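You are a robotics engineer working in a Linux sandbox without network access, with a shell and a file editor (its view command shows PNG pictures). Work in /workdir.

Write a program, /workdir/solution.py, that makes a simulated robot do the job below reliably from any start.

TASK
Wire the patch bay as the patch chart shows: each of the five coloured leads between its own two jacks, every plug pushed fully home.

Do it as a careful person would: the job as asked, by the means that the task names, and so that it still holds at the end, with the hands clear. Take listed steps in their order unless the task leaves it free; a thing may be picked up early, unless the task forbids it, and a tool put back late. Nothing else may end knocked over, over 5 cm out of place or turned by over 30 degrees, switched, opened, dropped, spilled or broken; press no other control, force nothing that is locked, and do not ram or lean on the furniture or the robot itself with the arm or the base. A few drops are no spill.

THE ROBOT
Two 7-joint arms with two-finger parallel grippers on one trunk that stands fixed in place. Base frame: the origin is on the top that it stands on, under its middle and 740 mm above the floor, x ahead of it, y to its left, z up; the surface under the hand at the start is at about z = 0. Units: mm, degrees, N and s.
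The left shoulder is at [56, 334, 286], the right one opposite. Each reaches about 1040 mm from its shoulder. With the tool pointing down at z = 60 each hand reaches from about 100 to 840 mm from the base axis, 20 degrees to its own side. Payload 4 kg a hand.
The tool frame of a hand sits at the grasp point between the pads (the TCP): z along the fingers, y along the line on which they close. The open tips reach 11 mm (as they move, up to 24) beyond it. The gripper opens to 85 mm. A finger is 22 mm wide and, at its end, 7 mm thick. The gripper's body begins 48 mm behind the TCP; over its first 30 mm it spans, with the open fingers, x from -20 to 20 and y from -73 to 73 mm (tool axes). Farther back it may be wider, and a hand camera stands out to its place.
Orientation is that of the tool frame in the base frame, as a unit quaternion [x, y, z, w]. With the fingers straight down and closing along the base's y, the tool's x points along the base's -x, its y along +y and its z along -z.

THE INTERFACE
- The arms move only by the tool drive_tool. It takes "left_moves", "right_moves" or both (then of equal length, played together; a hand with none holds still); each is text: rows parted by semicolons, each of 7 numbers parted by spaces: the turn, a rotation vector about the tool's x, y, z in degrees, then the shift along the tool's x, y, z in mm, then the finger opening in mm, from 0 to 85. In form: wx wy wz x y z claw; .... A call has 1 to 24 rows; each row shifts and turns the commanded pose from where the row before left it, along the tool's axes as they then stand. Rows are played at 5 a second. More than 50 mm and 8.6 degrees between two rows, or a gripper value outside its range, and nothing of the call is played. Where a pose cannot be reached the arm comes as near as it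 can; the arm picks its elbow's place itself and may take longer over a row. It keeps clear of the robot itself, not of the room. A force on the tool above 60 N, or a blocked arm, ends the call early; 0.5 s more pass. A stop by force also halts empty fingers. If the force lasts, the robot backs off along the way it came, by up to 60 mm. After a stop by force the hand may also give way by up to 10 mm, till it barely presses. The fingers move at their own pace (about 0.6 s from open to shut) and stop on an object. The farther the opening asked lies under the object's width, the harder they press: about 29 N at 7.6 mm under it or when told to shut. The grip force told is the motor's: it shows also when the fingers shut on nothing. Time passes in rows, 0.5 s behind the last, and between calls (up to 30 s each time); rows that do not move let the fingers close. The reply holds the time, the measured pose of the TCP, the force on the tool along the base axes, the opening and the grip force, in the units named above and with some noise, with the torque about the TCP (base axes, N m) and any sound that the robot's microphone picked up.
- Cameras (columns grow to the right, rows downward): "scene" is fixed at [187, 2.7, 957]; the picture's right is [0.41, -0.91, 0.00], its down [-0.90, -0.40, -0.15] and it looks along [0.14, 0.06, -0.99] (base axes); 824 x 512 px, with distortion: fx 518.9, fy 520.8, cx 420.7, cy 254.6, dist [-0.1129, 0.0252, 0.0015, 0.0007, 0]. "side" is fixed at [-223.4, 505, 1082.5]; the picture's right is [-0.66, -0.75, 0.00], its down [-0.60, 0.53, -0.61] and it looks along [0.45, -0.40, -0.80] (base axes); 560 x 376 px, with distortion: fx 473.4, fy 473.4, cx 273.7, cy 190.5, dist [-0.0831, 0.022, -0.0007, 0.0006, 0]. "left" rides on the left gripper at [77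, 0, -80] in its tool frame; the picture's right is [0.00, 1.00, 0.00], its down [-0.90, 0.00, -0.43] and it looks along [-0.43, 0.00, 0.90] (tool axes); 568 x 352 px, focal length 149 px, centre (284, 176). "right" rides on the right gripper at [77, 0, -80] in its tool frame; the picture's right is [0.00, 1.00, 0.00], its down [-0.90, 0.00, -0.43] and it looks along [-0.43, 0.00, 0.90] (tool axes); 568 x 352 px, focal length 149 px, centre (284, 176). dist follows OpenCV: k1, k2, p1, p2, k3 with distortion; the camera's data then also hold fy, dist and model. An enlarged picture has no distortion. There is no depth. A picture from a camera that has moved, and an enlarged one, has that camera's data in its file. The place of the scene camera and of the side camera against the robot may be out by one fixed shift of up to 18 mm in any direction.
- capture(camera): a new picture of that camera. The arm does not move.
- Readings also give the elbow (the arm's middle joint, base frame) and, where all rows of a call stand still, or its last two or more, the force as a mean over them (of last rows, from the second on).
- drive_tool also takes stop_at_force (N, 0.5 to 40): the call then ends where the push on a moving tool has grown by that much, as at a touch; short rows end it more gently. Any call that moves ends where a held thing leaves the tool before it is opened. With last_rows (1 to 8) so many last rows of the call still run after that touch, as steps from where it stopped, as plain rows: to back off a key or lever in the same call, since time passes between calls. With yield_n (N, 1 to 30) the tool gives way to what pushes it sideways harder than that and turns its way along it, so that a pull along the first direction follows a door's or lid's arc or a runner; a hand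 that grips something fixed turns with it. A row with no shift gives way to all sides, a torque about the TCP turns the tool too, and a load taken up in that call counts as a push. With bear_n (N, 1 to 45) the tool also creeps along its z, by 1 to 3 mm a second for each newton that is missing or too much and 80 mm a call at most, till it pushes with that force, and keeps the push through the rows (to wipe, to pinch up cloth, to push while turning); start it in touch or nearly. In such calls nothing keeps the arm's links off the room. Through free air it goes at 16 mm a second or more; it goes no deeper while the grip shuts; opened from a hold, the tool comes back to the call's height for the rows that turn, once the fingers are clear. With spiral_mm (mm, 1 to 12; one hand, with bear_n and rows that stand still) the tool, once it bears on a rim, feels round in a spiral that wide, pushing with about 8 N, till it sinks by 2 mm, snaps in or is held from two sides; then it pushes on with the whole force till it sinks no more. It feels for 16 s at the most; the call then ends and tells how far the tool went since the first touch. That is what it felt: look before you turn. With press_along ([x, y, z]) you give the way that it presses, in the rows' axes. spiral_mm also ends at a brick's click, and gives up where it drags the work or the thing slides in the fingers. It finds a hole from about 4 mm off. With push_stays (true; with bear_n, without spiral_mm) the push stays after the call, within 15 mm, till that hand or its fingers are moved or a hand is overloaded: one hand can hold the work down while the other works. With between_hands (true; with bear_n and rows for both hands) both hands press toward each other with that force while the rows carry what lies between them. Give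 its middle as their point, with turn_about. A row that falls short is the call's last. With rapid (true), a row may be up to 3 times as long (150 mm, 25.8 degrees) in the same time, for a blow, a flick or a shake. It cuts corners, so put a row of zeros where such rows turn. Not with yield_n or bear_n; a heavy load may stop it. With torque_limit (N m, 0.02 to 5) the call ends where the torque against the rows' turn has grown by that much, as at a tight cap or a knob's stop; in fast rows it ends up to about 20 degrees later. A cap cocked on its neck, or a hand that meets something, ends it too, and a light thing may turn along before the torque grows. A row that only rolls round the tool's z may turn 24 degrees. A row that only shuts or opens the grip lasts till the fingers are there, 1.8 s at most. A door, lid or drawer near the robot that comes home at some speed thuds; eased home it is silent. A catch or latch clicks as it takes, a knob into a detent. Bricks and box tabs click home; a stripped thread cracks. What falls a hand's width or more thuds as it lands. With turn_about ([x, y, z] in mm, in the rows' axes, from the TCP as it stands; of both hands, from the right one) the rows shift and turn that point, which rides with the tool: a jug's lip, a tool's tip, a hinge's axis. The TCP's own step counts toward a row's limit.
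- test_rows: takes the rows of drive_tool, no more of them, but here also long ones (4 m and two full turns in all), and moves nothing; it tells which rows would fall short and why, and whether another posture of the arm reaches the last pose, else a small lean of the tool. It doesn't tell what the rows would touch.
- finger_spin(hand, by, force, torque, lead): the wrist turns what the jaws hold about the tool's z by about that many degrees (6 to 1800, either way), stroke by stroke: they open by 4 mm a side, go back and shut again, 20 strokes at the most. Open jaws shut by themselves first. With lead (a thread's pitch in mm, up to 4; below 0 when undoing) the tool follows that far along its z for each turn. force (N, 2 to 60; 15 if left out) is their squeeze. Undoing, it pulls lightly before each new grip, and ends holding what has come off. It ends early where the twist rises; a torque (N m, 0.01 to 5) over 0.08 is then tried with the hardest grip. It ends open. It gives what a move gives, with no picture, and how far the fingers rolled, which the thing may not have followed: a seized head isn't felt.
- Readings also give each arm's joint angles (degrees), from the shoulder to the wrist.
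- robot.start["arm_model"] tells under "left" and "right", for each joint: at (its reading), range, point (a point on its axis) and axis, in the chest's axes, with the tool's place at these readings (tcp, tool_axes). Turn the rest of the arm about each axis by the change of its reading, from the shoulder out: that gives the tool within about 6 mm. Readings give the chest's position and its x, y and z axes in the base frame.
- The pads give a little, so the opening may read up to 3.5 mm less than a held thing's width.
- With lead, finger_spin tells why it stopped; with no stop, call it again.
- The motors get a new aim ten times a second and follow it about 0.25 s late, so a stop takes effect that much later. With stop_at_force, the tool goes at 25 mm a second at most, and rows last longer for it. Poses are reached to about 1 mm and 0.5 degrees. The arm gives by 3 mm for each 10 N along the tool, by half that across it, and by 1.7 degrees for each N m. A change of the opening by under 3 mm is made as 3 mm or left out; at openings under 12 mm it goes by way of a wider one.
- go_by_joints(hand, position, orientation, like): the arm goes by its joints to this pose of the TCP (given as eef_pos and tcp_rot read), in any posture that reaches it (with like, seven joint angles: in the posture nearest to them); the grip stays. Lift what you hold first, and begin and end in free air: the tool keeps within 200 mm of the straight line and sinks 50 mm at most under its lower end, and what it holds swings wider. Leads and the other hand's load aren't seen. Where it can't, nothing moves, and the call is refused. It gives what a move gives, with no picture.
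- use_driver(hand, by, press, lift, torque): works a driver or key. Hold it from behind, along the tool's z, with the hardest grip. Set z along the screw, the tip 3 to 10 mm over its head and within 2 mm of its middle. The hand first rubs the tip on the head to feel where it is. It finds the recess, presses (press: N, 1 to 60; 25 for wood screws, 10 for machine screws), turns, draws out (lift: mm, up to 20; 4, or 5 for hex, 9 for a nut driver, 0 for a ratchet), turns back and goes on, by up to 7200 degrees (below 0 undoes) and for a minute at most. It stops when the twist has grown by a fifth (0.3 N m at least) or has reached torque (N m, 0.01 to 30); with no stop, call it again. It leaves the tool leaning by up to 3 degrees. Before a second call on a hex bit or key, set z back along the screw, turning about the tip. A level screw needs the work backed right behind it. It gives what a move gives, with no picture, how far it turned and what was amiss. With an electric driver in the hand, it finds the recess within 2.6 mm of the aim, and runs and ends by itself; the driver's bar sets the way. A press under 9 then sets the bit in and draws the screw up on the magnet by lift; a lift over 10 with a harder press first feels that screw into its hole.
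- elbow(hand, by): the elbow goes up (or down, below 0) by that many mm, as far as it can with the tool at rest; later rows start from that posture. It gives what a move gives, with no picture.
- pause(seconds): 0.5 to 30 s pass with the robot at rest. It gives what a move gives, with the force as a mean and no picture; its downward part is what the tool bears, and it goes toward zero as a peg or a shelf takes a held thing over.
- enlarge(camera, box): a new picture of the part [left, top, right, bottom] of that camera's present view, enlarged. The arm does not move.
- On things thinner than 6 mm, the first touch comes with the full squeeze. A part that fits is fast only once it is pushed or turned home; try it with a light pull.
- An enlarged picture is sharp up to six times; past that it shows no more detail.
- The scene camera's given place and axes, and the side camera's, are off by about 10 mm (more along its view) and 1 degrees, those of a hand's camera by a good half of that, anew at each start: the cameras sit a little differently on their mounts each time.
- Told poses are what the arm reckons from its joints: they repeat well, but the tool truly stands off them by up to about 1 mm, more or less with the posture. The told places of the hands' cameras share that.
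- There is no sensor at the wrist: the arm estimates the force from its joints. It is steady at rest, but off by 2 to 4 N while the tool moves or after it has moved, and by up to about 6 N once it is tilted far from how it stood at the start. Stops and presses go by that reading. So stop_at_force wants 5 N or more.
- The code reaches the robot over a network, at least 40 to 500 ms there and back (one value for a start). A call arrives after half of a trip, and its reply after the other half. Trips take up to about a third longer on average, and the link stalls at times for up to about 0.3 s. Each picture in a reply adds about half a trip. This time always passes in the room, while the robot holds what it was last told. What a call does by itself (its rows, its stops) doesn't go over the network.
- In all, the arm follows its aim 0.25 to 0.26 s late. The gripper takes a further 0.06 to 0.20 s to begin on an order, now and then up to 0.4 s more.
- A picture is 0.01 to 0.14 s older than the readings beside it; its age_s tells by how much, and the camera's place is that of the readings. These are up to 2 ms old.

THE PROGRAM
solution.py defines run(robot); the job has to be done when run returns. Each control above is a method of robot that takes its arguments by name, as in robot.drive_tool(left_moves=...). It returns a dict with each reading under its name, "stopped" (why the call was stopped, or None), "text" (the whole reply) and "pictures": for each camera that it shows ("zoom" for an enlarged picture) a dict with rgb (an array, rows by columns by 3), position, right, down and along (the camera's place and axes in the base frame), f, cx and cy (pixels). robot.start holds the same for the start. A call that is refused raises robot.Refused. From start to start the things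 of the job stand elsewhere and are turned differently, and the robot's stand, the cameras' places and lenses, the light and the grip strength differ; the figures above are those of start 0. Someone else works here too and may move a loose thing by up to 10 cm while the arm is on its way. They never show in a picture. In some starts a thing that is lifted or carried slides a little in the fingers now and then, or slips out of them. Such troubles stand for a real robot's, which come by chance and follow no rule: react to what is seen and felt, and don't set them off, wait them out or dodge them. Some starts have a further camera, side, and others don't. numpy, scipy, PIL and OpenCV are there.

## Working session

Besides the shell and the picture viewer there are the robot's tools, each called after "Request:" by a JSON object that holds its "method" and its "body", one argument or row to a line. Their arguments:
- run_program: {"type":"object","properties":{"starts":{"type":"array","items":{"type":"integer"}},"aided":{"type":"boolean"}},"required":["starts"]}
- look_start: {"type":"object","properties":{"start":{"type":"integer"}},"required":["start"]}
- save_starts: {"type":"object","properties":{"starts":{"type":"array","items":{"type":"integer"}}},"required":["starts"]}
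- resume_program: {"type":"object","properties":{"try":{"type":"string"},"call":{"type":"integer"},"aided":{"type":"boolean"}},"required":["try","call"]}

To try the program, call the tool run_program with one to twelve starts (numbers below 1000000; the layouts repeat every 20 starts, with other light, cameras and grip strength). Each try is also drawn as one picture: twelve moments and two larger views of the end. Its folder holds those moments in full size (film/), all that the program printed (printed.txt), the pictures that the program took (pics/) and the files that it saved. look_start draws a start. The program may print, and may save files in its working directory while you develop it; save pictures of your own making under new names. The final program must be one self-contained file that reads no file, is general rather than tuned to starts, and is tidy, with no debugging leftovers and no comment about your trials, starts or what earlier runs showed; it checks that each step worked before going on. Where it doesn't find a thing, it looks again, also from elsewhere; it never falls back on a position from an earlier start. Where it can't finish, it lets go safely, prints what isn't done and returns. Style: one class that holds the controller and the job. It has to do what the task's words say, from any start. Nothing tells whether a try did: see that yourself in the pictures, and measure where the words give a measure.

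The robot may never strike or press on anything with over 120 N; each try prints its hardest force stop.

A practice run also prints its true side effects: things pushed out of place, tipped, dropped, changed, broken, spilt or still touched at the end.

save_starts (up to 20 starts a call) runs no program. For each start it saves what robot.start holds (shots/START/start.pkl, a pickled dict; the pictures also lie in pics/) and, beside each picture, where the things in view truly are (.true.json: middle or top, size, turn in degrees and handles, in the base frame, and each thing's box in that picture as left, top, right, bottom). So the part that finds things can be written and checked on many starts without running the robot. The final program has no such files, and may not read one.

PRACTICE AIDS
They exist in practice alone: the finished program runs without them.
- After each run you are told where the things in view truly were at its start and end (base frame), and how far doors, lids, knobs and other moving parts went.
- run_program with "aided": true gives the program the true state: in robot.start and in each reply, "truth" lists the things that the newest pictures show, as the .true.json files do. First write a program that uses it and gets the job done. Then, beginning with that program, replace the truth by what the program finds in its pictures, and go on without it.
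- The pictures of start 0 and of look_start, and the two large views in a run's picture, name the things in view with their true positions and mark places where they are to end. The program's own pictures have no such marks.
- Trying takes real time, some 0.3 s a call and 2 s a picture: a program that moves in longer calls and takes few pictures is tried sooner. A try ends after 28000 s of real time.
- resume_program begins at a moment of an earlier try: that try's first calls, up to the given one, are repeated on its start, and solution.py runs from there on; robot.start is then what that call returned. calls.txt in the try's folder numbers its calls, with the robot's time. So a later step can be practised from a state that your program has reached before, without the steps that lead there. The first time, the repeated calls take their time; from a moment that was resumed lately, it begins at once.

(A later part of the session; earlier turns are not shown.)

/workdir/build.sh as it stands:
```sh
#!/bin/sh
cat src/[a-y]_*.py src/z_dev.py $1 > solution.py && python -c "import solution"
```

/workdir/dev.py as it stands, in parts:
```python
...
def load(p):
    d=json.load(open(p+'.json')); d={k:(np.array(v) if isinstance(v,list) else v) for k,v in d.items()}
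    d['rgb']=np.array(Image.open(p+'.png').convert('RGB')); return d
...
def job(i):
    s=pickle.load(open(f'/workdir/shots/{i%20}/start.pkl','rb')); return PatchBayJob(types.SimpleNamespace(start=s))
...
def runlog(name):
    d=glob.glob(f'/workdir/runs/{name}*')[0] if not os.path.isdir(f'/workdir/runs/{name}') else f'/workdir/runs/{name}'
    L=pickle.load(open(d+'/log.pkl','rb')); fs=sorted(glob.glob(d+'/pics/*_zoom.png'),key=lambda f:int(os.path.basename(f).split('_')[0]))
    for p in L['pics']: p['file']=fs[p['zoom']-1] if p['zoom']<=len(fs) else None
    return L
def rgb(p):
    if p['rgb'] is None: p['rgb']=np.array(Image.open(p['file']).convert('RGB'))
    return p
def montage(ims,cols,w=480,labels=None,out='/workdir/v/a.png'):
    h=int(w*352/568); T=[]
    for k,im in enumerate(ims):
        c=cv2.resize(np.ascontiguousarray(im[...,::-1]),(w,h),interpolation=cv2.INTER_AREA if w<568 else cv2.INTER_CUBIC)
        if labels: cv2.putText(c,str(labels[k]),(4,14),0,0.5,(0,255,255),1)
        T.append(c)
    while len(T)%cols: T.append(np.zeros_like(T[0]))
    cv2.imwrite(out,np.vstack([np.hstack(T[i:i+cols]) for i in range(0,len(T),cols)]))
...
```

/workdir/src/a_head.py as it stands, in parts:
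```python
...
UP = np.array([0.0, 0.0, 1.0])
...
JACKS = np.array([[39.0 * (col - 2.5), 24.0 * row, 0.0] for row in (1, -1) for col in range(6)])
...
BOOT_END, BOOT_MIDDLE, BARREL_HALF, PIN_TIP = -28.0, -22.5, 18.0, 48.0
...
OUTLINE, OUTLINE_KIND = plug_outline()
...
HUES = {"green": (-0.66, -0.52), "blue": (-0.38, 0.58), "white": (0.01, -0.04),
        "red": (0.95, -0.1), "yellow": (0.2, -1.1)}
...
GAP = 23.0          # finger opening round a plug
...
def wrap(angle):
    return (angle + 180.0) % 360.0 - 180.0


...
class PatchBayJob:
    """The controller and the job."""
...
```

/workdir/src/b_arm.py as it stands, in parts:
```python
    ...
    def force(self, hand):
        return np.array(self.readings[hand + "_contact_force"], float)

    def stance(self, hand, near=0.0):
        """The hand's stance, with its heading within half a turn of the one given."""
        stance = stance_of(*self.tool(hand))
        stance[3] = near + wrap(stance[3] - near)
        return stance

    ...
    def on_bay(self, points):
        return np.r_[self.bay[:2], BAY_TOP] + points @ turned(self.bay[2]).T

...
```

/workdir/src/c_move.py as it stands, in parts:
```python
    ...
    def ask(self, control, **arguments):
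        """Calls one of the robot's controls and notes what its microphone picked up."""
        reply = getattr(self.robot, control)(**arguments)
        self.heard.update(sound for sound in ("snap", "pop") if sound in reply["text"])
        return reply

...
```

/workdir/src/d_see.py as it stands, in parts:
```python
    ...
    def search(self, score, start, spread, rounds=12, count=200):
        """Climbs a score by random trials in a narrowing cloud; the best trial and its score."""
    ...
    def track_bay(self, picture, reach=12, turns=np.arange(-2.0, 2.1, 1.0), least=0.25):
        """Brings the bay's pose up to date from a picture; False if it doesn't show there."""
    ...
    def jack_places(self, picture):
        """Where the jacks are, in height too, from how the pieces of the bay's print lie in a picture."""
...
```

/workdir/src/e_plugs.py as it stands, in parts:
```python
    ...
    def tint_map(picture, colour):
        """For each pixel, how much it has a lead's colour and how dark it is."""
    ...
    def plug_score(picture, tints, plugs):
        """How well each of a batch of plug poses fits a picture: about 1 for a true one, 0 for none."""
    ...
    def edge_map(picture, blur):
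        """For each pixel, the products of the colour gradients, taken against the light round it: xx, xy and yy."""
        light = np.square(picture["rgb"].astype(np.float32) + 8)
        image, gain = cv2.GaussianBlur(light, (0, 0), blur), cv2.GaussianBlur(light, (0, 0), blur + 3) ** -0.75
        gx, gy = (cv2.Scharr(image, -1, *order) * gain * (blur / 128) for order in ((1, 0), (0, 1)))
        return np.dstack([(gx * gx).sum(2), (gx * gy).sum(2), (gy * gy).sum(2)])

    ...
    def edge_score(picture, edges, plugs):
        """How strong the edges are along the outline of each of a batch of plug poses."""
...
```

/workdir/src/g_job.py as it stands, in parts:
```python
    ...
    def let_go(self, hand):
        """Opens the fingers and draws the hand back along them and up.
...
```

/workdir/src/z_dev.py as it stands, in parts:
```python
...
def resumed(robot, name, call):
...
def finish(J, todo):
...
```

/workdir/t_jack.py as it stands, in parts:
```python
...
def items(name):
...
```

```bash
cd /workdir && cat dev.py t_insp.py t_jack.py x7.py; grep -h "inspect" runs/04*/printed.txt runs/036*/printed.txt | cut -c1-220
```

```text
import pickle,json,glob,time,sys,types,os
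src=''.join(open(f).read() for f in sorted(glob.glob('/workdir/src/[a-y]_*.py')))
exec(compile(src,'solution','exec'))
from PIL import Image
def load(p):
    d=json.load(open(p+'.json')); d={k:(np.array(v) if isinstance(v,list) else v) for k,v in d.items()}
    d['rgb']=np.array(Image.open(p+'.png').convert('RGB')); return d
def truth(i):
    th={}
    for f in sorted(glob.glob(f'/workdir/shots/{i}/pics/*.true.json')):
        for t in json.load(open(f))['things']: th[(t['name'],tuple(t['centre']))]=t
    return list(th.values())
def job(i):
    s=pickle.load(open(f'/workdir/shots/{i%20}/start.pkl','rb')); return PatchBayJob(types.SimpleNamespace(start=s))
np.set_printoptions(precision=2,suppress=True,linewidth=160)
def runlog(name):
    d=glob.glob(f'/workdir/runs/{name}*')[0] if not os.path.isdir(f'/workdir/runs/{name}') else f'/workdir/runs/{name}'
    L=pickle.load(open(d+'/log.pkl','rb')); fs=sorted(glob.glob(d+'/pics/*_zoom.png'),key=lambda f:int(os.path.basename(f).split('_')[0]))
    for p in L['pics']: p['file']=fs[p['zoom']-1] if p['zoom']<=len(fs) else None
    return L
def rgb(p):
    if p['rgb'] is None: p['rgb']=np.array(Image.open(p['file']).convert('RGB'))
    return p
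def montage(ims,cols,w=480,labels=None,out='/workdir/v/a.png'):
    h=int(w*352/568); T=[]
    for k,im in enumerate(ims):
        c=cv2.resize(np.ascontiguousarray(im[...,::-1]),(w,h),interpolation=cv2.INTER_AREA if w<568 else cv2.INTER_CUBIC)
        if labels: cv2.putText(c,str(labels[k]),(4,14),0,0.5,(0,255,255),1)
        T.append(c)
    while len(T)%cols: T.append(np.zeros_like(T[0]))
    cv2.imwrite(out,np.vstack([np.hstack(T[i:i+cols]) for i in range(0,len(T),cols)]))
def show(name,calls,cols=4,w=480):
    P=[p for p in runlog(name)['pics'] if p['call'] in calls and p['file']]
    montage([rgb(p)['rgb'] for p in P],cols,w,[p['call'] for p in P])
from dev import *
def profile(J,views,jack,colour,rises):
    fits=[]
    for picture,places,tints in views:
        plugs=np.array([[*places[jack]+UP*(BARREL_HALF+r),0,-90] for r in rises])
        fits.append(J.plug_score(picture,tints[colour],plugs))
    return np.array(fits)
for n in sys.argv[1:]:
    L=runlog(n); st=pickle.loads(L['states'][max(L['states'])]); J=job(int(n.split('start')[1]))
    for k,v in st.items(): setattr(J,k,v)
    P=[rgb(p) for p in L['pics'] if p['tag']=='inspect']; views=[]
    for p in P:
        J.bay=p['bay']; ok=J.track_bay(p); q=J.last_quality; pl=J.jack_places(p); print(ok,q,J.last_quality,[int(np.argmin(np.linalg.norm(JACKS-m,axis=1))) for m in J.ring_sightings(p,J.bay,1.0)[0]])
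        views.append((p,pl,{k:J.tint_map(p,k) for k in HUES}))
    rises=np.arange(-8,28,1.0)
    for colour,jacks in J.wiring.items():
        for jack in jacks:
            F=profile(J,views,jack,colour,rises); tot=(np.maximum(F,0)**3).mean(0)**(1/3)
            print(colour,jack,'best',rises[tot.argmax()],'%.2f'%tot.max(),'at0 %.2f'%tot[8],'at6 %.2f'%tot[14],'each',rises[F.argmax(1)],F.max(1))
from dev import *
from multiprocessing import Pool
cv2.setNumThreads(1)
def items(name):
    L=runlog(name); P=L['pics']; st=pickle.loads(L['states'][min(L['states'])]) if L['states'] else None
    cal=pickle.load(open(f'runs/{name}/cal.pkl','rb')) if os.path.exists(f'runs/{name}/cal.pkl') else None
    pm=cal[1] if cal else st['print_map']
    out=[]
    for a,b in zip(P,P[1:]):
        if isinstance(a['tag'],tuple) and b['call']==a['call']+1 and b['file'] and a['truth']:
            if cal:
                for p in (a,b):
                    told=json.load(open(p['file'][:-4]+'.json')); p.update(PatchBayJob.corrected(None,{k:np.array(told[k]) for k in ('position','right','down','along')},cal[0][p['hand']]))
            out.append((name,a,b,pm,st))
    return out
def work(x):
    name,a,b,pm,st=x; J=job(int(name.split('start')[1])); J.print_map=pm; J.bay=b['bay']; J.tool=lambda hand:a['tool']; J.photograph=lambda *_:rgb(a)
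    _,colour,hold=a['tag'][:3]; place,axes=a['tool']
    J.measure_hold(a['hand'],np.r_[hold,0][:5]); h,_,fit=J.last_hold
    if fit<1.08 or not J.track_bay(rgb(b)): return None
    tip=place+axes@held_point(h,PIN_TIP); jack=int(np.argmin(np.linalg.norm(J.on_bay(JACKS)[:,:2]-tip[:2],axis=1)))
    t0=time.time(); est=J.jack_places(b)[jack]; dt=time.time()-t0; flat=J.on_bay(JACKS[jack])
    T=[t for t in a['truth'] if t['name']==colour+' plug' and np.linalg.norm(t['centre']-place)<60]
    B=[t for t in (b['truth'] or []) if t['name']=='patch bay']
    if not T or not B: return None
    c=B[0].get('centre',B[0].get('top')); turn=J.bay[2]+((B[0]['yaw']-J.bay[2]+45)%90-45)
    true=np.r_[c[:2],BAY_TOP]+turned(turn)@JACKS[jack]
    R=turned(stance_of(place,axes)[3]); perr=(place+axes@held_point(h,10)-T[0]['centre'])@R
    return dict(name=name,hand=a['hand'],call=b['call'],q=J.last_quality,new=(est-true)@R,old=(flat-true)@R,perr=perr,dt=dt)
if __name__=='__main__':
    A=[x for n in sys.argv[1:] for x in items(n)]
    with Pool(2) as P: R=[r for r in P.map(work,A) if r]
    for key in sorted({(r['name'],r['hand']) for r in R}):
        g=[r for r in R if (r['name'],r['hand'])==key]; print(key,len(g),'tiles/rise/res',np.median([r['q'] for r in g],0),'dt %.2f'%g[0]['dt'])
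        for k in ('old','new','perr'): print('   ',k,np.median([r[k] for r in g],0),np.std([r[k] for r in g],0))
        for k in ('old','new'): print('   ',k+'-plug',np.median([r[k]-r['perr'] for r in g],0),np.std([r[k]-r['perr'] for r in g],0))


def run(robot):
    J = resumed(robot, "036_start44", 299)
    J.openings = {"left": GAP, "right": 0.0}; J.parked = set(); J.active = "left"; J.colour = "red"; J.seated[0] = "red"
    old = J.drive
    def drive(hand, rows, **g):
        r = old(hand, rows, **g); print(J.robot.n, J.stance(hand), J.force(hand), J.readings["stopped"]); return r
    J.drive = drive
    def todo():
        print(J.stance("left"), J.stance("right"), J.bay)
        J.let_go("left")
        print([t["centre"] for t in J.ask("capture", camera="left").get("truth", []) if "bay" in t["name"]], J.heard)
    finish(J, todo)
[337 t991 r2088] inspect 3:0/0.72 8:-3/0.59 2:0/0.70 7:0/0.60 0:0/0.77 10:0/0.67 11:-3/0.58 1:0/0.59 5:0/0.82 6:0/0.83   
[505 t1374 r2972] inspect 8:0/0.73 3:0/0.66 0:0/0.94 10:0/0.76 11:-2/0.56 1:-1/0.69 7:0/0.86 2:0/0.73 5:0/0.77   
[336 t929 r2190] inspect 8:0/0.68 3:0/0.83 2:0/0.80 7:0/0.80 0:0/0.78 10:0/0.97 11:-3/0.86   
[489 t1337 r2948] inspect 8:0/0.58 3:0/0.41 2:0/0.67 7:0/0.63 0:0/0.73 10:0/0.61 11:0/0.44 1:28/0.39 5:0/0.78 6:0/0.73   {1: np.float64(28.0)}
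[508 t1398 r3036] inspect 8:0/0.51 3:0/0.47 2:0/0.68 7:0/0.77 0:0/0.60 10:0/0.68 11:0/0.60 5:0/0.89 6:0/0.94 1:19/0.38   {1: np.float64(19.0)}
[532 t1456 r3111] inspect 8:0/0.36 3:0/0.47 2:0/0.66 7:0/0.66 0:0/0.72 10:0/0.47 11:0/0.50 5:0/0.78 6:0/0.85 1:0/0.37   
[543 t1482 r3140] inspect 8:0/0.41 3:0/0.51 2:0/0.64 7:0/0.78 0:0/0.77 10:0/0.56 11:0/0.60 5:0/0.91 6:0/0.93 1:0/0.33   
[397 t1212 r2462] inspect 11:-3/0.91 1:-2/0.73 0:-1/0.74 10:0/0.71 8:0/0.71 3:0/0.88 2:0/0.86 7:0/0.71 6:0/0.81 5:0/0.95   
[335 t1032 r2115] inspect 2:0/0.66 7:0/0.46 8:0/0.76 3:0/0.79 5:0/0.85 6:0/0.94 0:0/0.89 10:0/0.79 11:0/0.57 1:0/0.56   
[429 t1207 r2631] inspect    
[320 t1056 r2133] inspect 8:0/0.72 3:0/0.90 0:0/0.87 10:0/0.84 1:0/0.75 11:-3/0.91 2:0/0.74 7:0/0.66 6:0/0.83 5:0/0.92   
[438 t1265 r2658] inspect 0:0/0.76 10:0/0.60 1:0/0.49 11:-3/0.86 8:0/0.50 3:0/0.82 7:0/0.66 2:0/0.72 6:0/0.82 5:0/0.90   
[436 t1127 r2639] inspect 8:0/0.82 3:0/0.70 0:0/0.62 10:0/0.62 1:0/0.35 11:0/0.20 7:0/0.77 2:0/0.64 5:0/0.58 6:0/0.77 STRUCK {11} 
[459 t1195 r2716] inspect 8:0/0.81 3:0/0.85 0:-1/0.88 10:0/0.88 7:0/0.75 2:0/0.78 5:0/0.73 6:-1/0.90 1:0/0.64   
[519 t1337 r3033] inspect 8:0/0.82 3:0/0.77 0:0/0.80 10:0/0.80 7:0/0.79 2:0/0.78 5:0/0.75 6:0/0.83 11:-1/0.24 1:28/0.46   {1: np.float64(28.0)}
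[543 t1387 r3093] inspect 8:0/0.83 3:0/0.73 0:0/0.78 10:0/0.80 7:0/0.77 2:0/0.71 5:0/0.76 6:0/0.85 11:-1/0.24 1:27/0.39   {1: np.float64(27.0)}
[556 t1408 r3124] inspect 8:0/0.83 3:0/0.73 0:0/0.78 10:0/0.79 7:0/0.78 2:0/0.72 5:0/0.76 6:0/0.85 11:-1/0.25 1:28/0.40   {1: np.float64(28.0)}
[575 t1459 r3180] inspect 8:0/0.64 3:0/0.85 0:0/0.89 10:0/0.84 7:0/0.67 2:0/0.68 5:-1/0.85 6:-1/0.88 11:-3/0.74 1:-3/0.29   
[589 t1501 r3213] inspect 8:0/0.64 3:0/0.81 0:0/0.87 10:0/0.71 7:0/0.73 2:0/0.73 5:0/0.81 6:0/0.88 11:-1/0.63 1:15/0.43   {1: np.float64(15.0)}
[612 t1554 r3270] inspect 8:0/0.64 3:0/0.79 0:-3/0.70 10:0/0.74 7:0/0.73 2:0/0.74 5:0/0.80 6:0/0.80 11:-1/0.59 1:-3/0.18 STRUCK {1} 
[554 t1538 r3268] inspect 10:0/0.75 0:0/0.66 1:0/0.52 11:-3/0.84 3:-3/0.80 8:0/0.77 7:0/0.66 2:0/0.68 6:0/0.81 5:-3/0.94   
[425 t1216 r2591] inspect 2:0/0.69 7:0/0.68 8:0/0.61 3:0/0.61 1:-2/0.62 11:-3/0.85 6:0/0.65 5:-3/0.90 0:0/0.71 10:0/0.85   
[124 t366 r1133] inspect 3:14/0.13 8:7/0.88 STRUCK {3} {8: np.float64(7.0)}
[489 t1341 r2861] inspect 3:0/0.82 8:-1/0.73 7:0/0.83 2:0/0.79 11:-3/0.70 1:-1/0.85 5:-1/0.91 6:0/0.93 0:-1/0.96 10:0/0.94   
[399 t1021 r2086] inspect 11:-3/0.88 1:-1/0.60 0:0/0.78 10:0/0.71 8:0/0.67 3:0/0.83 2:0/0.71 7:0/0.48 6:0/0.75 5:0/0.92   
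[499 t1185 r2482] inspect 5:0/0.57 6:0/1.00 1:0/0.83 11:0/0.66 10:0/0.98 0:0/0.78 3:0/0.89 8:0/0.86   
[718 t1502 r2793] inspect 5:0/0.71 6:0/1.02 1:-1/0.82 11:-2/0.65 10:0/1.00 0:0/0.86 3:0/0.82 8:0/0.85   
[378 t967 r2103] inspect 3:0/0.83 8:0/0.37 7:0/0.68 2:0/0.68 1:0/0.35 11:0/0.84 0:0/0.92 10:0/0.76 5:0/0.98 6:0/0.70   
[416 t999 r2164] inspect 11:0/0.64 1:-3/0.37 0:0/0.79 10:0/0.61 8:0/0.84 3:0/0.77 7:0/0.67 2:0/0.68 5:0/0.79 6:0/0.87   
[317 t830 r1845] inspect 3:0/0.68 8:0/0.60 7:0/0.65 2:0/0.78 11:-1/0.40 1:0/0.41 6:0/0.84 5:0/0.83 0:0/0.84 10:0/0.84   
[412 t1021 r2156] inspect 11:-3/0.74 1:-1/0.86 10:0/0.71 0:-3/0.58 8:0/0.94 3:0/0.92 2:0/0.56 7:0/0.55 6:0/0.71 5:-2/0.95   
[321 t897 r1891] inspect 3:0/0.80 8:0/0.54 7:0/0.59 2:0/0.80 11:-3/0.61 1:-2/0.70 6:0/0.76 5:-1/0.82 0:0/0.83 10:0/0.85   
[448 t1055 r2418] inspect 7:0/0.75 2:0/0.83 8:0/0.48 3:0/0.69 1:-1/0.76 11:-3/0.89 0:0/0.85 10:0/0.90 6:0/0.84 5:0/0.94   
[340 t999 r2088] inspect 7:0/0.68 2:0/0.69 8:0/0.68 3:0/0.80 5:0/0.72 6:0/0.73 0:0/0.82 10:0/0.79 11:0/0.43 1:0/0.32   
[390 t984 r2071] inspect 1:0/0.60 11:0/0.73 0:0/0.72 10:0/0.69 8:0/0.73 3:0/0.69 7:0/0.68 2:0/0.77 5:0/0.81 6:0/0.87   
[429 t1166 r2414] inspect 2:0/0.88 7:-1/0.77 8:0/0.82 3:0/0.94 1:-2/0.81 11:-3/0.86 6:0/0.70 5:0/0.90 0:0/0.86 10:0/0.66   
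[364 t903 r2003] inspect 3:0/0.51 8:0/0.65 7:0/0.53 2:0/0.47 1:0/0.45 11:-3/0.94 0:0/0.27 10:0/0.60   
[441 t1017 r2150] inspect 3:0/0.50 8:0/0.64 7:0/0.49 2:0/0.50 1:0/0.46 11:-3/0.96 0:0/0.30 10:0/0.60   
```

```bash
cd /workdir && cat > x9.py <<'EOF'


def run(robot):
    J = resumed(robot, "041_start77", 96)
    J.openings = {"left": GAP, "right": GAP}; J.parked = {"right"}; J.active = "left"; J.colour = "green"; J.seated = {3: "green", 8: "green"}
    old = J.drive
    def drive(hand, rows, **g):
        r = old(hand, rows, **g)
        T = J.ask("capture", camera="scene").get("truth", []); J.ask("capture", camera="left")
        print(J.robot.n, J.stance(hand), J.force(hand), J.readings["stopped"], [(t["centre"], t.get("yaw")) for t in T if "bay" in t["name"]]); return r
    J.drive = drive
    def todo():
        print(J.stance("left"), J.stance("right"), J.bay, J.readings["left_opening"])
        J.let_go("left")
    finish(J, todo)
EOF
./build.sh x9.py; sed -n 82,110p runs/041_start77/calls.txt | cut -c1-100 | head -3
```

```text
82 261.4 s drive_tool
83 263.5 s drive_tool
84 273.6 s drive_tool
```

Request:
{"method": "resume_program", "body": {
  "try": "041_start77",
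  "call": 98,
  "aided": true
}}

```text
start 77: the program ran to its end; ended at 320 s after 18 calls; force stops 0; side effects: none; picture: runs/042_start77/film.png
truly, at the start (base frame, mm): red patch lead middle [386.0, 382.0, 3.0]; red plug middle [264.0, 387.0, 7.0], turned -83.0 degrees; red plug middle [269.0, 347.0, 7.0], turned -83.0 degrees; yellow patch lead middle [212.0, 72.0, 3.0]; yellow plug middle [100.0, 22.0, 7.0], turned -59.0 degrees; yellow plug middle [124.0, -11.0, 7.0], turned -56.0 degrees; blue patch lead middle [274.0, -134.0, 3.0]; blue plug middle [154.0, -155.0, 7.0], turned -71.0 degrees; blue plug middle [168.0, -192.0, 7.0], turned -71.0 degrees; green patch lead middle [359.0, 103.0, 3.0]; green plug middle [370.0, -18.0, 7.0], turned 15.0 degrees; green plug middle [409.0, -8.0, 7.0], turned 15.0 degrees; white patch lead middle [202.0, 137.0, 4.0]; white plug middle [87.0, 179.0, 7.0], turned -101.0 degrees; white plug middle [79.0, 139.0, 7.0], turned -100.0 degrees; patch chart middle [543.0, 148.0, 133.0], turned -89.0 degrees
truly, at the end (base frame, mm): red patch lead middle [386.0, 382.0, 3.0]; red plug middle [264.0, 387.0, 7.0], turned -83.0 degrees; red plug middle [269.0, 347.0, 7.0], turned -83.0 degrees; yellow patch lead middle [212.0, 72.0, 4.0]; yellow plug middle [100.0, 22.0, 7.0], turned -58.0 degrees; yellow plug middle [123.0, -11.0, 7.0], turned -57.0 degrees; blue patch lead middle [274.0, -134.0, 3.0]; blue plug middle [154.0, -155.0, 7.0], turned -71.0 degrees; blue plug middle [168.0, -192.0, 7.0], turned -71.0 degrees; green patch lead middle [294.0, 121.0, 167.0]; green plug middle [240.0, 110.0, 64.0], turned -142.0 degrees; green plug middle [289.0, 73.0, 63.0], turned 23.0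 degrees; white patch lead middle [202.0, 137.0, 4.0]; white plug middle [87.0, 179.0, 7.0], turned -101.0 degrees; white plug middle [79.0, 139.0, 7.0], turned -100.0 degrees; patch chart middle [543.0, 148.0, 133.0], turned -89.0 degrees
[313.  136.9 149.9  47.   -0.8 -43.5] [ 131.2 -584.7  400.1  -57.     0.1   -0.3] [264.4  89.8 -87.9] 23.6
99 [313.9 136.5 149.7  47.   -0.8 -43.5] [-4.6 -0.6 -4.2] None [([264.0, 93.0, 30.0], -88.0)]
102 [312.7 137.9 150.7  46.7  -0.5 -43.4] [-4.2 -1.4 -5. ] stopped in row 1 (left hand): the force on the tool changed by as much as was asked; the commanded pose now lies on the row's line, as far along as the tool got [([265.0, 93.0, 30.0], -88.0)]
105 [324.8 127.9 146.2  47.2  -1.  -43.6] [-4.5 -0.5 -3.6] stopped in row 2 (left hand): the force on the tool changed by as much as was asked; the commanded pose now lies on the row's line, as far along as the tool got [([265.0, 93.0, 30.0], -88.0)]
108 [324.1 129.8 147.5  47.2  -1.  -43.6] [-4.8 -0.9 -5.7] stopped in row 1 (left hand): the force on the tool changed by as much as was asked; the commanded pose now lies on the row's line, as far along as the tool got [([265.0, 93.0, 30.0], -88.0)]
111 [372.8 176.8 119.8  47.3  -0.9 -43.7] [-2.3  0.3 -0.4] None [([264.0, 92.0, 30.0], -88.0)]
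114 [396.1 202.8 260.8  47.3  -0.9 -43.6] [-1.2  1.6 -2.1] None []
[114 t319 r44]   LET GO HELD [(97, 24, 150, ''), (100, 24, 151, 'stop'), (103, 24, 146, 'stop'), (106, 24, 148, 'stop'), (109, 24, 120, ''), (112, 24, 261, '')]
[114 t319 r44] END seated 2 places 0
```

```bash
cd /workdir && ls runs/042_start77/pics | head -30; python - <<'EOF'
from dev import *
fs=sorted(glob.glob('runs/042_start77/pics/*.png'))
ims=[np.array(Image.open(f).convert('RGB')) for f in fs]
L=[im for f,im in zip(fs,ims) if 'left' in f][-6:]
S=[im for f,im in zip(fs,ims) if 'scene' in f][-6:]
montage([L[0],L[1],L[4]]+[S[0][100:350,150:553],S[1][100:350,150:553],S[4][100:350,150:553]],3,568)
EOF
```

```text
126_scene.json
126_scene.png
127_left.json
127_left.png
129_scene.json
129_scene.png
130_left.json
130_left.png
132_scene.json
132_scene.png
133_left.json
133_left.png
135_scene.json
135_scene.png
136_left.json
136_left.png
138_scene.json
138_scene.png
139_left.json
139_left.png
141_scene.json
141_scene.png
142_left.json
142_left.png
```

View /workdir/v/a.png

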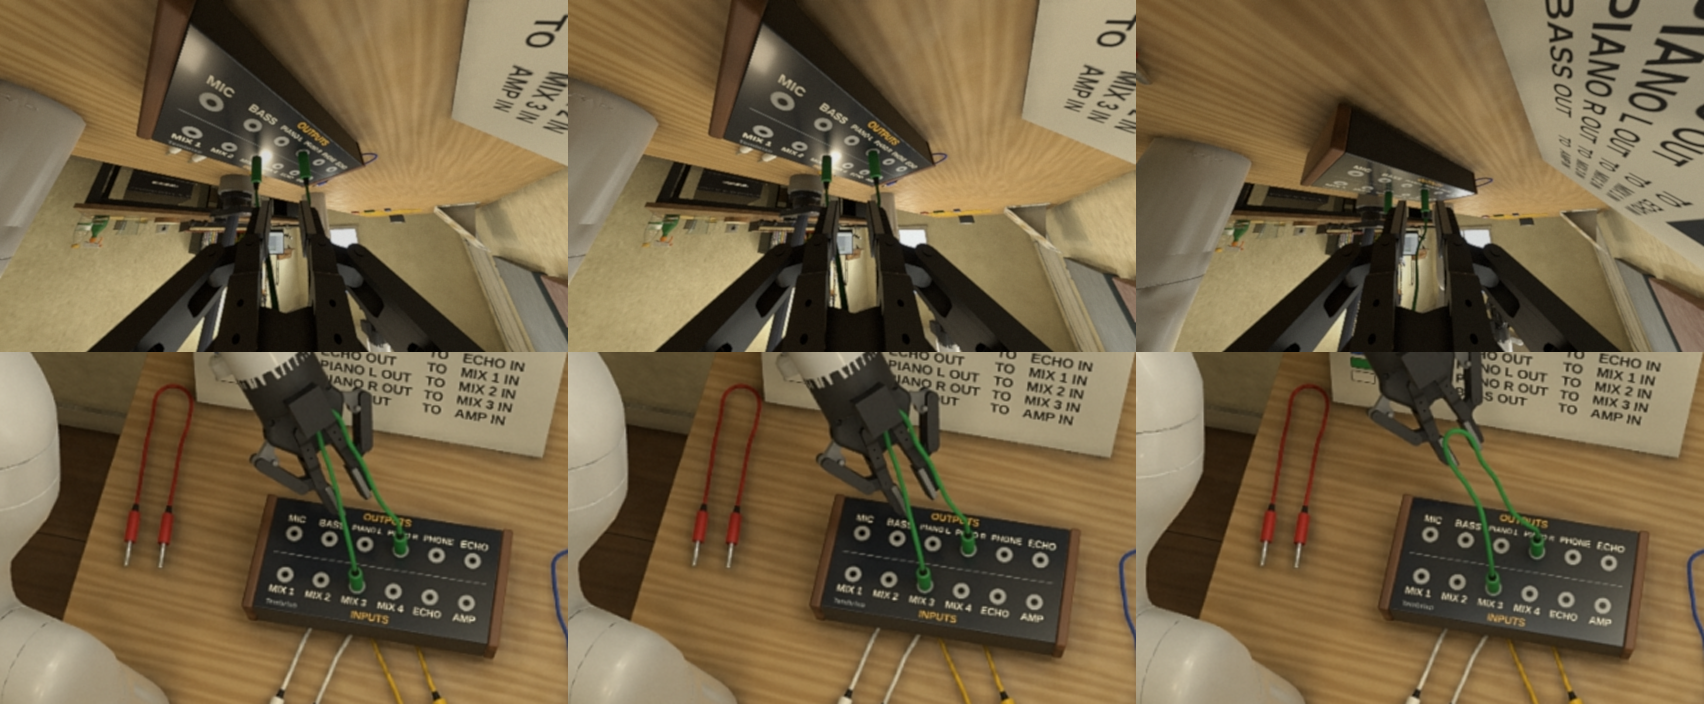

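```bash
cd /workdir && export OMP_NUM_THREADS=1 OPENBLAS_NUM_THREADS=1; grep -c "LET GO HELD" runs/041*/printed.txt | tr '\n' ' '; grep -h "LET GO HELD" runs/041*/printed.txt | cut -c1-200; python - <<'EOF'
from dev import *
import re
offs=[]
for d in sorted(glob.glob('runs/041*')+glob.glob('runs/036*')):
    lines=open(d+'/printed.txt').read().splitlines(); first=False
    for l in lines:
        if ' show ' in l: first=True
        elif ' hang ' in l and first:
            first=False
            if 'NONE' not in l:
                m=re.search(r'off \[([^\]]*)\] tilt (\d+)',l); offs.append([*map(float,m.group(1).split()),float(m.group(2))])
    L=runlog(os.path.basename(d)); B=[t for p in L['pics'] for t in p['truth'] or [] if t['name']=='patch bay']
    c=np.array([t.get('centre') for t in B]); y=np.array([t.get('yaw') for t in B])
    print(os.path.basename(d), 'end shift %.0f turn %.0f max %.0f'%(np.linalg.norm(c[-1,:2]-c[0,:2]), wrap(y[-1]-y[0]), np.linalg.norm(c[:,:2]-c[0,:2],axis=1).max()), 'workfree', sum('WORK FREE' in l for l in lines), 'places', sum('WIRE' in l for l in lines))
offs=np.array(offs); print(len(offs)); r=np.hypot(offs[:,0],offs[:,1])
for q in (5,25,50,75,90,95,99): print(q, np.percentile(r,q).round(), np.percentile(offs[:,2],q).round(), np.percentile(offs[:,3],q).round())
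print(offs[(r>45)|(offs[:,2]<-15)])
EOF
```

```text
runs/041_start58/printed.txt:0 runs/041_start59/printed.txt:0 runs/041_start60/printed.txt:0 runs/041_start61/printed.txt:0 runs/041_start63/printed.txt:0 runs/041_start66/printed.txt:0 runs/041_start67/printed.txt:0 runs/041_start68/printed.txt:0 runs/041_start70/printed.txt:0 runs/041_start73/printed.txt:0 runs/041_start76/printed.txt:0 runs/041_start77/printed.txt:1 [108 t317 r1075]   LET GO HELD [(100, 24, 145, 'stop'), (101, 24, 170, 'stop'), (102, 24, 170, 'stop'), (103, 24, 170, 'stop'), (104, 24, 171, 'stop'), (105, 24, 174, 'stop'), (106, 24, 175, 'stop'), 
036_start41 end shift 0 turn 0 max 0 workfree 0 places 6
036_start43 end shift 0 turn 0 max 0 workfree 0 places 10
036_start44 end shift 52 turn 10 max 52 workfree 0 places 5
036_start47 end shift 0 turn 0 max 0 workfree 0 places 8
036_start49 end shift 0 turn 0 max 0 workfree 0 places 5
036_start51 end shift 3 turn -2 max 3 workfree 0 places 5
036_start52 end shift 0 turn 0 max 0 workfree 0 places 5
036_start53 end shift 11 turn -3 max 11 workfree 1 places 5
036_start54 end shift 1 turn 0 max 1 workfree 0 places 5
036_start55 end shift 1 turn -1 max 2 workfree 0 places 6
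036_start56 end shift 46 turn -1 max 46 workfree 1 places 5
036_start57 end shift 6 turn 1 max 6 workfree 1 places 10
041_start58 end shift 0 turn 0 max 0 workfree 0 places 5
041_start59 end shift 0 turn 0 max 0 workfree 0 places 10
041_start60 end shift 26 turn 0 max 26 workfree 1 places 9
041_start61 end shift 0 turn 0 max 0 workfree 0 places 6
041_start63 end shift 0 turn 0 max 0 workfree 0 places 5
041_start66 end shift 161 turn -110 max 161 workfree 1 places 10
041_start67 end shift 0 turn 0 max 0 workfree 1 places 5
041_start68 end shift 35 turn 16 max 35 workfree 1 places 5
041_start70 end shift 50 turn 8 max 51 workfree 2 places 10
041_start73 end shift 6 turn -6 max 10 workfree 1 places 7
041_start76 end shift 20 turn 9 max 20 workfree 2 places 6
041_start77 end shift 93 turn 2 max 104 workfree 2 places 7
166
5 9.0 -28.0 2.0
25 17.0 5.0 3.0
50 24.0 9.0 4.0
75 36.0 16.0 22.0
90 53.0 24.0 35.0
95 65.0 28.0 42.0
99 95.0 31.0 63.0
[[ 91.6 -13.4  12.   26. ]
 [-23.  -42.8   0.8   1. ]
 [ 60.6  -3.3 -32.5  39. ]
 [ -2.8 -59.6  20.4  21. ]
 [ 36.  -74.1 -59.8  45. ]
 [ 21.6  23.  -17.   13. ]
 [-34.4 -24.7 -66.3   6. ]
 [-57.4  -5.   13.8  35. ]
 [-44.1  14.    5.2  64. ]
 [-43.3  13.5   4.7  61. ]
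 [-42.   18.2   3.9  63. ]
 [-13.6  17.8 -59.1  14. ]
 [-81.  -55.6  20.1  13. ]
 [-49.8  32.2   7.7  47. ]
 [-15.3   1.4 -17.6  45. ]
 [-10.5  45.7   5.6  26. ]
 [-63.7 -40.4  12.4  21. ]
 [ 59.3 105.5 -53.8  17. ]
 [ 69.1  -9.3 -30.   40. ]
 [ 61.8 -22.1 -18.   23. ]
 [ 70.4 -58.3 -51.5  40. ]
 [ 33.4 -20.5 -74.1  23. ]
 [-44.1  14.3  -3.1  11. ]
 [-12.4  49.5 -41.   12. ]
 [-28.6 -58.4  25.6  29. ]
 [ -7.2 -57.5  28.9  35. ]
 [-22.1 -53.6  28.8  35. ]
 [ -2.  -55.9  24.1  21. ]
 [-24.1  35.5 -20.1  13. ]
 [-72.6  18.5  28.2  18. ]]
```

```bash
cd /workdir && export OMP_NUM_THREADS=1 OPENBLAS_NUM_THREADS=1; cat > t_insp2.py <<'EOF'
from dev import *
from multiprocessing import Pool
cv2.setNumThreads(1)
def groups(name):
    L=runlog(name); P=[p for p in L['pics'] if p['tag']=='inspect' and p['file']]; G=[]
    for p in P:
        if G and p['call']-G[-1][-1]['call']<7 and len(G[-1])<4: G[-1].append(p)
        else: G.append([p])
    st=pickle.loads(L['states'][max(L['states'])])
    return [(name,g,st) for g in G]
def work(x):
    name,g,st=x; J=job(int(name.split('start')[1]))
    for k,v in st.items(): setattr(J,k,v)
    views=[]
    for p in g:
        rgb(p); J.bay=p['bay']
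        if J.track_bay(p,least=0.2): views.append((p,J.jack_places(p)))
    T=g[-1]['truth']; out=[]
    bay=[t for t in T if t['name']=='patch bay']
    if not views or not bay: return None
    true={}
    for colour,jacks in J.wiring.items():
        for jack in jacks:
            c=[t['centre'] for p in g for t in p['truth'] if t['name']==colour+' plug' and np.linalg.norm(np.array(t['centre'][:2])-J.on_bay(JACKS[jack])[:2])<6]
            true[jack]=(colour,c[0][2]-bay[0]['centre'][2]-33.5 if c else None)
    return name,g[-1]['call'],views,true
if __name__=='__main__':
    A=[x for d in sorted(glob.glob('runs/041*')+glob.glob('runs/036*')) for x in groups(os.path.basename(d))]
    with Pool(2) as P: R=[r for r in P.map(work,A) if r]
    pickle.dump(R,open('insp.pkl','wb'))
    for r in R: print(r[0],r[1],len(r[2]),{j:v[1] for j,v in r[3].items() if v[1] is None or abs(v[1])>0.6})
EOF
python t_insp2.py
```

```text
036_start41 399 4 {}
036_start43 499 4 {2: None, 7: None}
036_start43 718 4 {2: None, 7: None}
036_start44 378 4 {}
036_start47 414 3 {}
036_start47 416 1 {}
036_start49 317 4 {}
036_start52 321 3 {}
036_start54 340 4 {}
036_start56 429 4 {}
036_start57 364 4 {5: None, 6: None}
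036_start57 441 4 {5: None, 6: None}
041_start58 337 4 {}
041_start59 505 4 {6: None}
041_start60 489 4 {}
041_start60 508 4 {}
041_start60 532 4 {}
041_start60 543 4 {}
041_start61 397 4 {}
041_start63 335 4 {}
041_start70 436 4 {}
041_start70 459 4 {}
041_start70 549 3 {}
041_start70 575 4 {1: None}
041_start70 589 4 {1: None}
041_start70 612 4 {1: None}
041_start73 554 4 {}
041_start76 425 4 {}
041_start77 124 3 {3: None, 8: 7.5, 2: None, 7: None, 1: None, 11: None, 0: None, 10: None, 5: None, 6: None}
041_start77 489 4 {2: 1.5}
```

```bash
cd /workdir && export OMP_NUM_THREADS=1 OPENBLAS_NUM_THREADS=1; cat > t_insp3.py <<'EOF'
from dev import *
import dev
R=pickle.load(open('insp.pkl','rb'))
keep=OUTLINE[:,0]<19; dev.OUTLINE=OUTLINE[keep]; dev.OUTLINE_KIND=OUTLINE_KIND[keep]
rises=np.arange(-3,28,0.5); out=[]
for name,call,views,true in R:
    E=[PatchBayJob.edge_map(p,1.0) for p,_ in views]; T={c:[PatchBayJob.tint_map(p,c) for p,_ in views] for c in HUES}
    true=dict(true); true[4]=('white',None); true[9]=('white',None)
    for jack,(colour,z) in true.items():
        e=[];f=[]
        for (p,pl),ed,ti in zip(views,E,T[colour]):
            plugs=np.array([[*pl[jack]+(BARREL_HALF+r)*UP,0,-90] for r in rises])
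            e.append(PatchBayJob.edge_score(p,ed,plugs)); f.append(PatchBayJob.plug_score(p,ti,plugs))
        out.append((name,call,jack,colour,z,np.array(e),np.array(f)))
pickle.dump(out,open('insp3.pkl','wb'))
EOF
python t_insp3.py; cat > t_insp4.py <<'EOF'
import pickle,numpy as np
np.set_printoptions(precision=2,suppress=True,linewidth=170)
O=pickle.load(open('insp3.pkl','rb')); rises=np.arange(-3,28,0.5)
for label,comb in (('edge mean',lambda e,f:e.mean(0)),('edge+0.5fit',lambda e,f:(e+0.5*np.maximum(f,0)).mean(0)),('edge+fit cube',lambda e,f:np.cbrt(((e+0.7*np.maximum(f,0))**3).mean(0)))):
    print(label); home=[];empty=[]
    for name,call,jack,colour,z,e,f in O:
        if len(e)<3: continue
        s=comb(e,f); k=s.argmax(); at0=s[(rises>=-1)&(rises<=1)].max()
        if z is None: empty.append((s.max(),at0))
        elif abs(z)<0.6:
            home.append((rises[k],s.max(),at0,colour=='white'))
            if rises[k]>1.2: print('   false',name,call,jack,colour,rises[k],'%.2f at0 %.2f'%(s.max(),at0))
        else: print('   TRUE',name,jack,z,rises[k],'%.2f at0 %.2f'%(s.max(),at0))
    home=np.array(home);empty=np.array(empty)
    print(' home rise',np.percentile(home[:,0],[0,5,50,95,100]),'score at0',np.percentile(home[:,2],[0,2,5,50]),'white',np.percentile(home[home[:,3]>0,2],[0,2,5,50]),' empty max',np.percentile(empty[:,0],[50,90,97,100]),'at0',np.percentile(empty[:,1],[50,90,97,100]))
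EOF
python t_insp4.py
```

```text
edge mean
   false 036_start41 399 10 red 1.5 1.27 at0 1.27
   false 036_start41 399 5 yellow 1.5 1.98 at0 1.98
   false 036_start44 378 3 green 1.5 1.39 at0 1.37
   false 036_start44 378 6 yellow 1.5 1.33 at0 1.33
   false 036_start49 317 1 white 1.5 1.72 at0 1.71
   false 036_start49 317 0 red 2.5 1.66 at0 1.60
   false 036_start56 429 2 blue 1.5 1.65 at0 1.65
   false 036_start57 364 11 white 1.5 1.69 at0 1.68
   false 041_start60 489 1 white 2.0 0.87 at0 0.84
   false 041_start60 532 1 white 4.0 0.91 at0 0.85
   false 041_start60 543 0 red 1.5 1.30 at0 1.30
   false 041_start70 436 1 white 2.5 1.44 at0 1.22
   false 041_start70 436 0 red 1.5 1.34 at0 1.33
   false 041_start70 549 2 blue 1.5 0.97 at0 0.97
   false 041_start73 554 5 yellow 1.5 1.99 at0 1.98
   false 041_start76 425 10 red 1.5 1.41 at0 1.41
   false 041_start76 425 5 yellow 1.5 2.03 at0 2.02
   TRUE 041_start77 8 7.5 8.5 1.36 at0 0.78
   TRUE 041_start77 2 1.5 1.5 1.36 at0 1.30
   false 041_start77 489 10 red 2.0 1.26 at0 1.21
 home rise [-3.  -0.5  0.5  1.5  4. ] score at0 [0.84 0.89 0.99 1.37] white [0.84 0.85 0.88 1.43]  empty max [0.7  0.84 0.88 0.94] at0 [0.54 0.66 0.73 0.79]
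edge+0.5fit
   false 036_start41 399 10 red 1.5 1.59 at0 1.59
   false 036_start44 378 3 green 1.5 1.77 at0 1.76
   false 036_start44 378 1 white 1.5 1.06 at0 1.03
   false 036_start44 378 6 yellow 1.5 1.67 at0 1.67
   false 036_start49 317 0 red 2.0 2.07 at0 2.01
   false 041_start60 489 1 white 2.0 0.96 at0 0.93
   false 041_start60 532 1 white 2.5 1.07 at0 1.03
   false 041_start70 436 1 white 2.5 1.58 at0 1.39
   false 041_start70 436 0 red 1.5 1.60 at0 1.59
   false 041_start73 554 5 yellow 1.5 2.42 at0 2.41
   TRUE 041_start77 8 7.5 8.5 1.82 at0 1.08
   TRUE 041_start77 2 1.5 1.5 1.71 at0 1.67
   false 041_start77 489 10 red 2.0 1.68 at0 1.65
 home rise [-3.  -1.   0.5  1.   2.5] score at0 [0.93 1.04 1.21 1.68] white [0.93 1.01 1.03 1.65]  empty max [0.86 0.99 1.07 1.08] at0 [0.64 0.79 0.82 0.85]
edge+fit cube
   false 036_start41 399 10 red 1.5 1.79 at0 1.79
   false 036_start44 378 3 green 1.5 1.96 at0 1.95
   false 036_start44 378 1 white 2.0 1.16 at0 1.11
   false 036_start44 378 6 yellow 1.5 1.85 at0 1.84
   false 036_start49 317 0 red 2.0 2.24 at0 2.19
   false 041_start60 489 1 white 2.0 1.09 at0 1.06
   false 041_start60 532 1 white 2.5 1.16 at0 1.11
   false 041_start70 436 1 white 2.5 1.64 at0 1.47
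   false 041_start70 436 0 red 1.5 1.75 at0 1.75
   false 041_start70 589 7 blue 1.5 1.82 at0 1.81
   TRUE 041_start77 8 7.5 8.5 2.00 at0 1.22
   TRUE 041_start77 2 1.5 1.5 1.86 at0 1.83
   false 041_start77 489 10 red 2.0 1.92 at0 1.89
 home rise [-3.  -1.   0.5  1.   2.5] score at0 [1.06 1.13 1.33 1.86] white [1.06 1.07 1.11 1.79]  empty max [0.94 1.08 1.16 1.18] at0 [0.72 0.84 0.93 0.94]
```

```bash
cd /workdir && export OMP_NUM_THREADS=1 OPENBLAS_NUM_THREADS=1; cat > t_trk.py <<'EOF'
from dev import *
from multiprocessing import Pool
cv2.setNumThreads(1)
def items(name):
    L=runlog(name); P=L['pics']; st=pickle.loads(L['states'][min(L['states'])]); out=[]
    for a,b in zip(P,P[1:]):
        kind='line' if isinstance(a['tag'],tuple) and a['tag'][0]=='hold' and b['call']==a['call']+1 and b['tag'] is None else 'insp' if b['tag']=='inspect' else None
        B=[t for t in b['truth'] or [] if t['name']=='patch bay']
        if kind and b['file'] and B: out.append((name,kind,b,st['print_map'],B[0]))
    return out
def work(x):
    name,kind,b,pm,B=x; J=job(int(name.split('start')[1])); J.print_map=pm; J.bay=b['bay'].copy(); rgb(b)
    true=np.r_[B['centre'][:2],b['bay'][2]+((B['yaw']-b['bay'][2]+45)%90-45)]
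    stale=np.linalg.norm(true[:2]-J.bay[:2])>8 or abs(true[2]-J.bay[2])>1.5
    if stale: J.bay=true+[2,-2,0.3]
    before=J.bay.copy(); ok=J.track_bay(b,least=0.0); q=J.last_quality; err=J.bay-true; moved=J.bay-before
    J.jack_places(b); n=J.last_quality[0]
    wrong=[]
    for off in ([25,10,0],[-20,30,5],[39*np.cos(np.radians(true[2])),39*np.sin(np.radians(true[2])),0],[10,-40,-8]):
        J.bay=true+off; J.track_bay(b,least=0.0); wrong.append(J.last_quality)
    b['rgb']=None
    return dict(name=name,kind=kind,call=b['call'],ok=ok,q=q,err=err,moved=moved,n=n,wrong=wrong,z=B['centre'][2],stale=stale)
if __name__=='__main__':
    A=[x for d in sorted(glob.glob('runs/041*')+glob.glob('runs/036*')) for x in items(os.path.basename(d))]
    with Pool(2) as P: R=P.map(work,A)
    pickle.dump(R,open('trk.pkl','wb'))
    for kind in ('line','insp'):
        G=[r for r in R if r['kind']==kind]; print(kind,len(G),'q',np.percentile([r['q'] for r in G],[0,1,5,25,50]),'wrong',np.percentile([r['wrong'] for r in G],[50,90,99,100]),'tiles',np.percentile([r['n'] for r in G],[0,1,5,25,50]))
    lim=float(sys.argv[1])
    for r in R:
        if not r['ok'] or r['q']<lim or np.linalg.norm(r['err'][:2])>5: print(r['name'],r['kind'],r['call'],r['ok'],'q %.2f'%r['q'],r['err'],'tiles',r['n'],'z',r['z'],'stale'*r['stale'],np.array(r['wrong']))
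EOF
time python t_trk.py 0.24
```

```text
line 283 q [0.15 0.2  0.29 0.43 0.52] wrong [0.08 0.45 0.6  0.65] tiles [ 2.   11.64 18.   33.   47.  ]
insp 119 q [0.   0.18 0.22 0.34 0.41] wrong [0.08 0.33 0.45 0.63] tiles [ 0.    0.18  5.   13.   25.  ]Traceback (most recent call last):
  File "/workdir/t_trk.py", line 31, in <module>
    if not r['ok'] or r['q']<lim or np.linalg.norm(r['err'][:2])>5: print(r['name'],r['kind'],r['call'],r['ok'],'q %.2f'%r['q'],r['err'],'tiles',r['n'],'z',r['z'],'stale'*r['stale'],np.array(r['wrong']))
                                                                                                                                                                   ~~~~~~~^~~~~~~~~~~
TypeError: can't multiply sequence by non-int of type 'numpy.bool'

real	4m30.180s
user	8m11.101s
sys	0m31.578s
```

```bash
cd /workdir && sed -i "s/'stale'\*r\['stale'\]/'stale'*bool(r['stale'])/" t_trk.py && python - <<'EOF'
import pickle,numpy as np
np.set_printoptions(precision=2,suppress=True,linewidth=170)
R=pickle.load(open('trk.pkl','rb'))
for r in R:
    if not r['ok'] or r['q']<0.24 or np.linalg.norm(r['err'][:2])>5: print(r['name'],r['kind'],r['call'],r['ok'],'q %.2f'%r['q'],r['err'],'tiles',r['n'],'z',r['z'],'stale'*bool(r['stale']),np.array(r['wrong']))
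W=np.array([r['wrong'] for r in R]); print(np.percentile(W,[50,90,99,100],axis=0))
print(np.percentile([np.linalg.norm(r['err'][:2]) for r in R],[50,90,99]))
EOF
```

```text
036_start43 line 361 True q 0.20 [0.28 0.62 0.79] tiles 19 z 27.0  [0.04 0.07 0.2  0.12]
036_start43 line 375 True q 0.21 [2.   0.47 0.16] tiles 21 z 27.0  [0.05 0.07 0.2  0.12]
036_start47 line 237 False q 0.42 [-0.35 -0.58  0.13] tiles 30 z 27.0  [0.   0.05 0.41 0.05]
036_start47 line 385 True q 0.27 [ 2.71 -5.41 -1.52] tiles 30 z 27.0  [0.19 0.08 0.28 0.07]
036_start47 insp 411 True q 0.18 [-0.56 -1.37  0.06] tiles 6 z 27.0  [0.   0.05 0.1  0.05]
036_start47 insp 414 True q 0.24 [-0.23 -1.58  0.09] tiles 11 z 27.0  [0.   0.06 0.17 0.07]
036_start52 line 301 True q 0.22 [-2.15  0.83 -0.  ] tiles 4 z 27.0  [0.07 0.05 0.19 0.07]
036_start52 insp 315 True q 0.20 [-2.26  1.85 -0.3 ] tiles 0 z 27.0  [0.1  0.06 0.15 0.06]
036_start57 line 155 False q 0.50 [-5.05 -1.12 -0.8 ] tiles 36 z 29.0  [0.09 0.12 0.47 0.07]
041_start59 line 352 True q 0.15 [2.79 3.38 0.97] tiles 16 z 27.0  [0.09 0.05 0.06 0.07]
041_start59 line 388 True q 0.20 [3.47 3.04 1.05] tiles 12 z 27.0  [0.09 0.07 0.12 0.05]
041_start59 line 489 True q 0.17 [2.88 2.93 0.92] tiles 12 z 27.0  [0.1  0.08 0.11 0.08]
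041_start59 line 646 True q 0.21 [2.55 2.6  0.78] tiles 17 z 27.0  [0.11 0.08 0.12 0.05]
041_start59 line 656 True q 0.21 [2.68 2.42 0.81] tiles 18 z 27.0  [0.1  0.08 0.11 0.04]
041_start60 line 315 True q 0.20 [-0.25 -2.    0.03] tiles 2 z 27.0 stale [0.11 0.   0.14 0.08]
041_start60 insp 528 True q 0.22 [-0.52  0.8  -0.21] tiles 4 z 27.0  [0.   0.08 0.14 0.04]
041_start66 insp 410 False q 0.00 [ 2.  -2.   0.3] tiles 0 z 33.0 stale [0.05 0.05 0.03 0.04]
041_start70 insp 432 True q 0.22 [-1.13  2.21  0.04] tiles 5 z 27.0  [0.05 0.05 0.15 0.06]
041_start70 insp 512 True q 0.18 [-1.67  1.98  0.44] tiles 6 z 27.0  [0.05 0.09 0.08 0.05]
041_start70 insp 536 True q 0.18 [-1.7   2.01  0.48] tiles 6 z 27.0  [0.04 0.09 0.12 0.05]
041_start70 insp 549 True q 0.18 [-1.53  2.17  0.47] tiles 5 z 27.0  [0.04 0.09 0.   0.05]
041_start70 insp 606 True q 0.22 [-1.4   2.08  0.45] tiles 7 z 27.0  [0.05 0.07 0.11 0.  ]
[[0.07 0.07 0.38 0.07]
 [0.12 0.1  0.54 0.1 ]
 [0.4  0.15 0.64 0.12]
 [0.59 0.21 0.65 0.13]]
[1.85 3.15 4.63]
```

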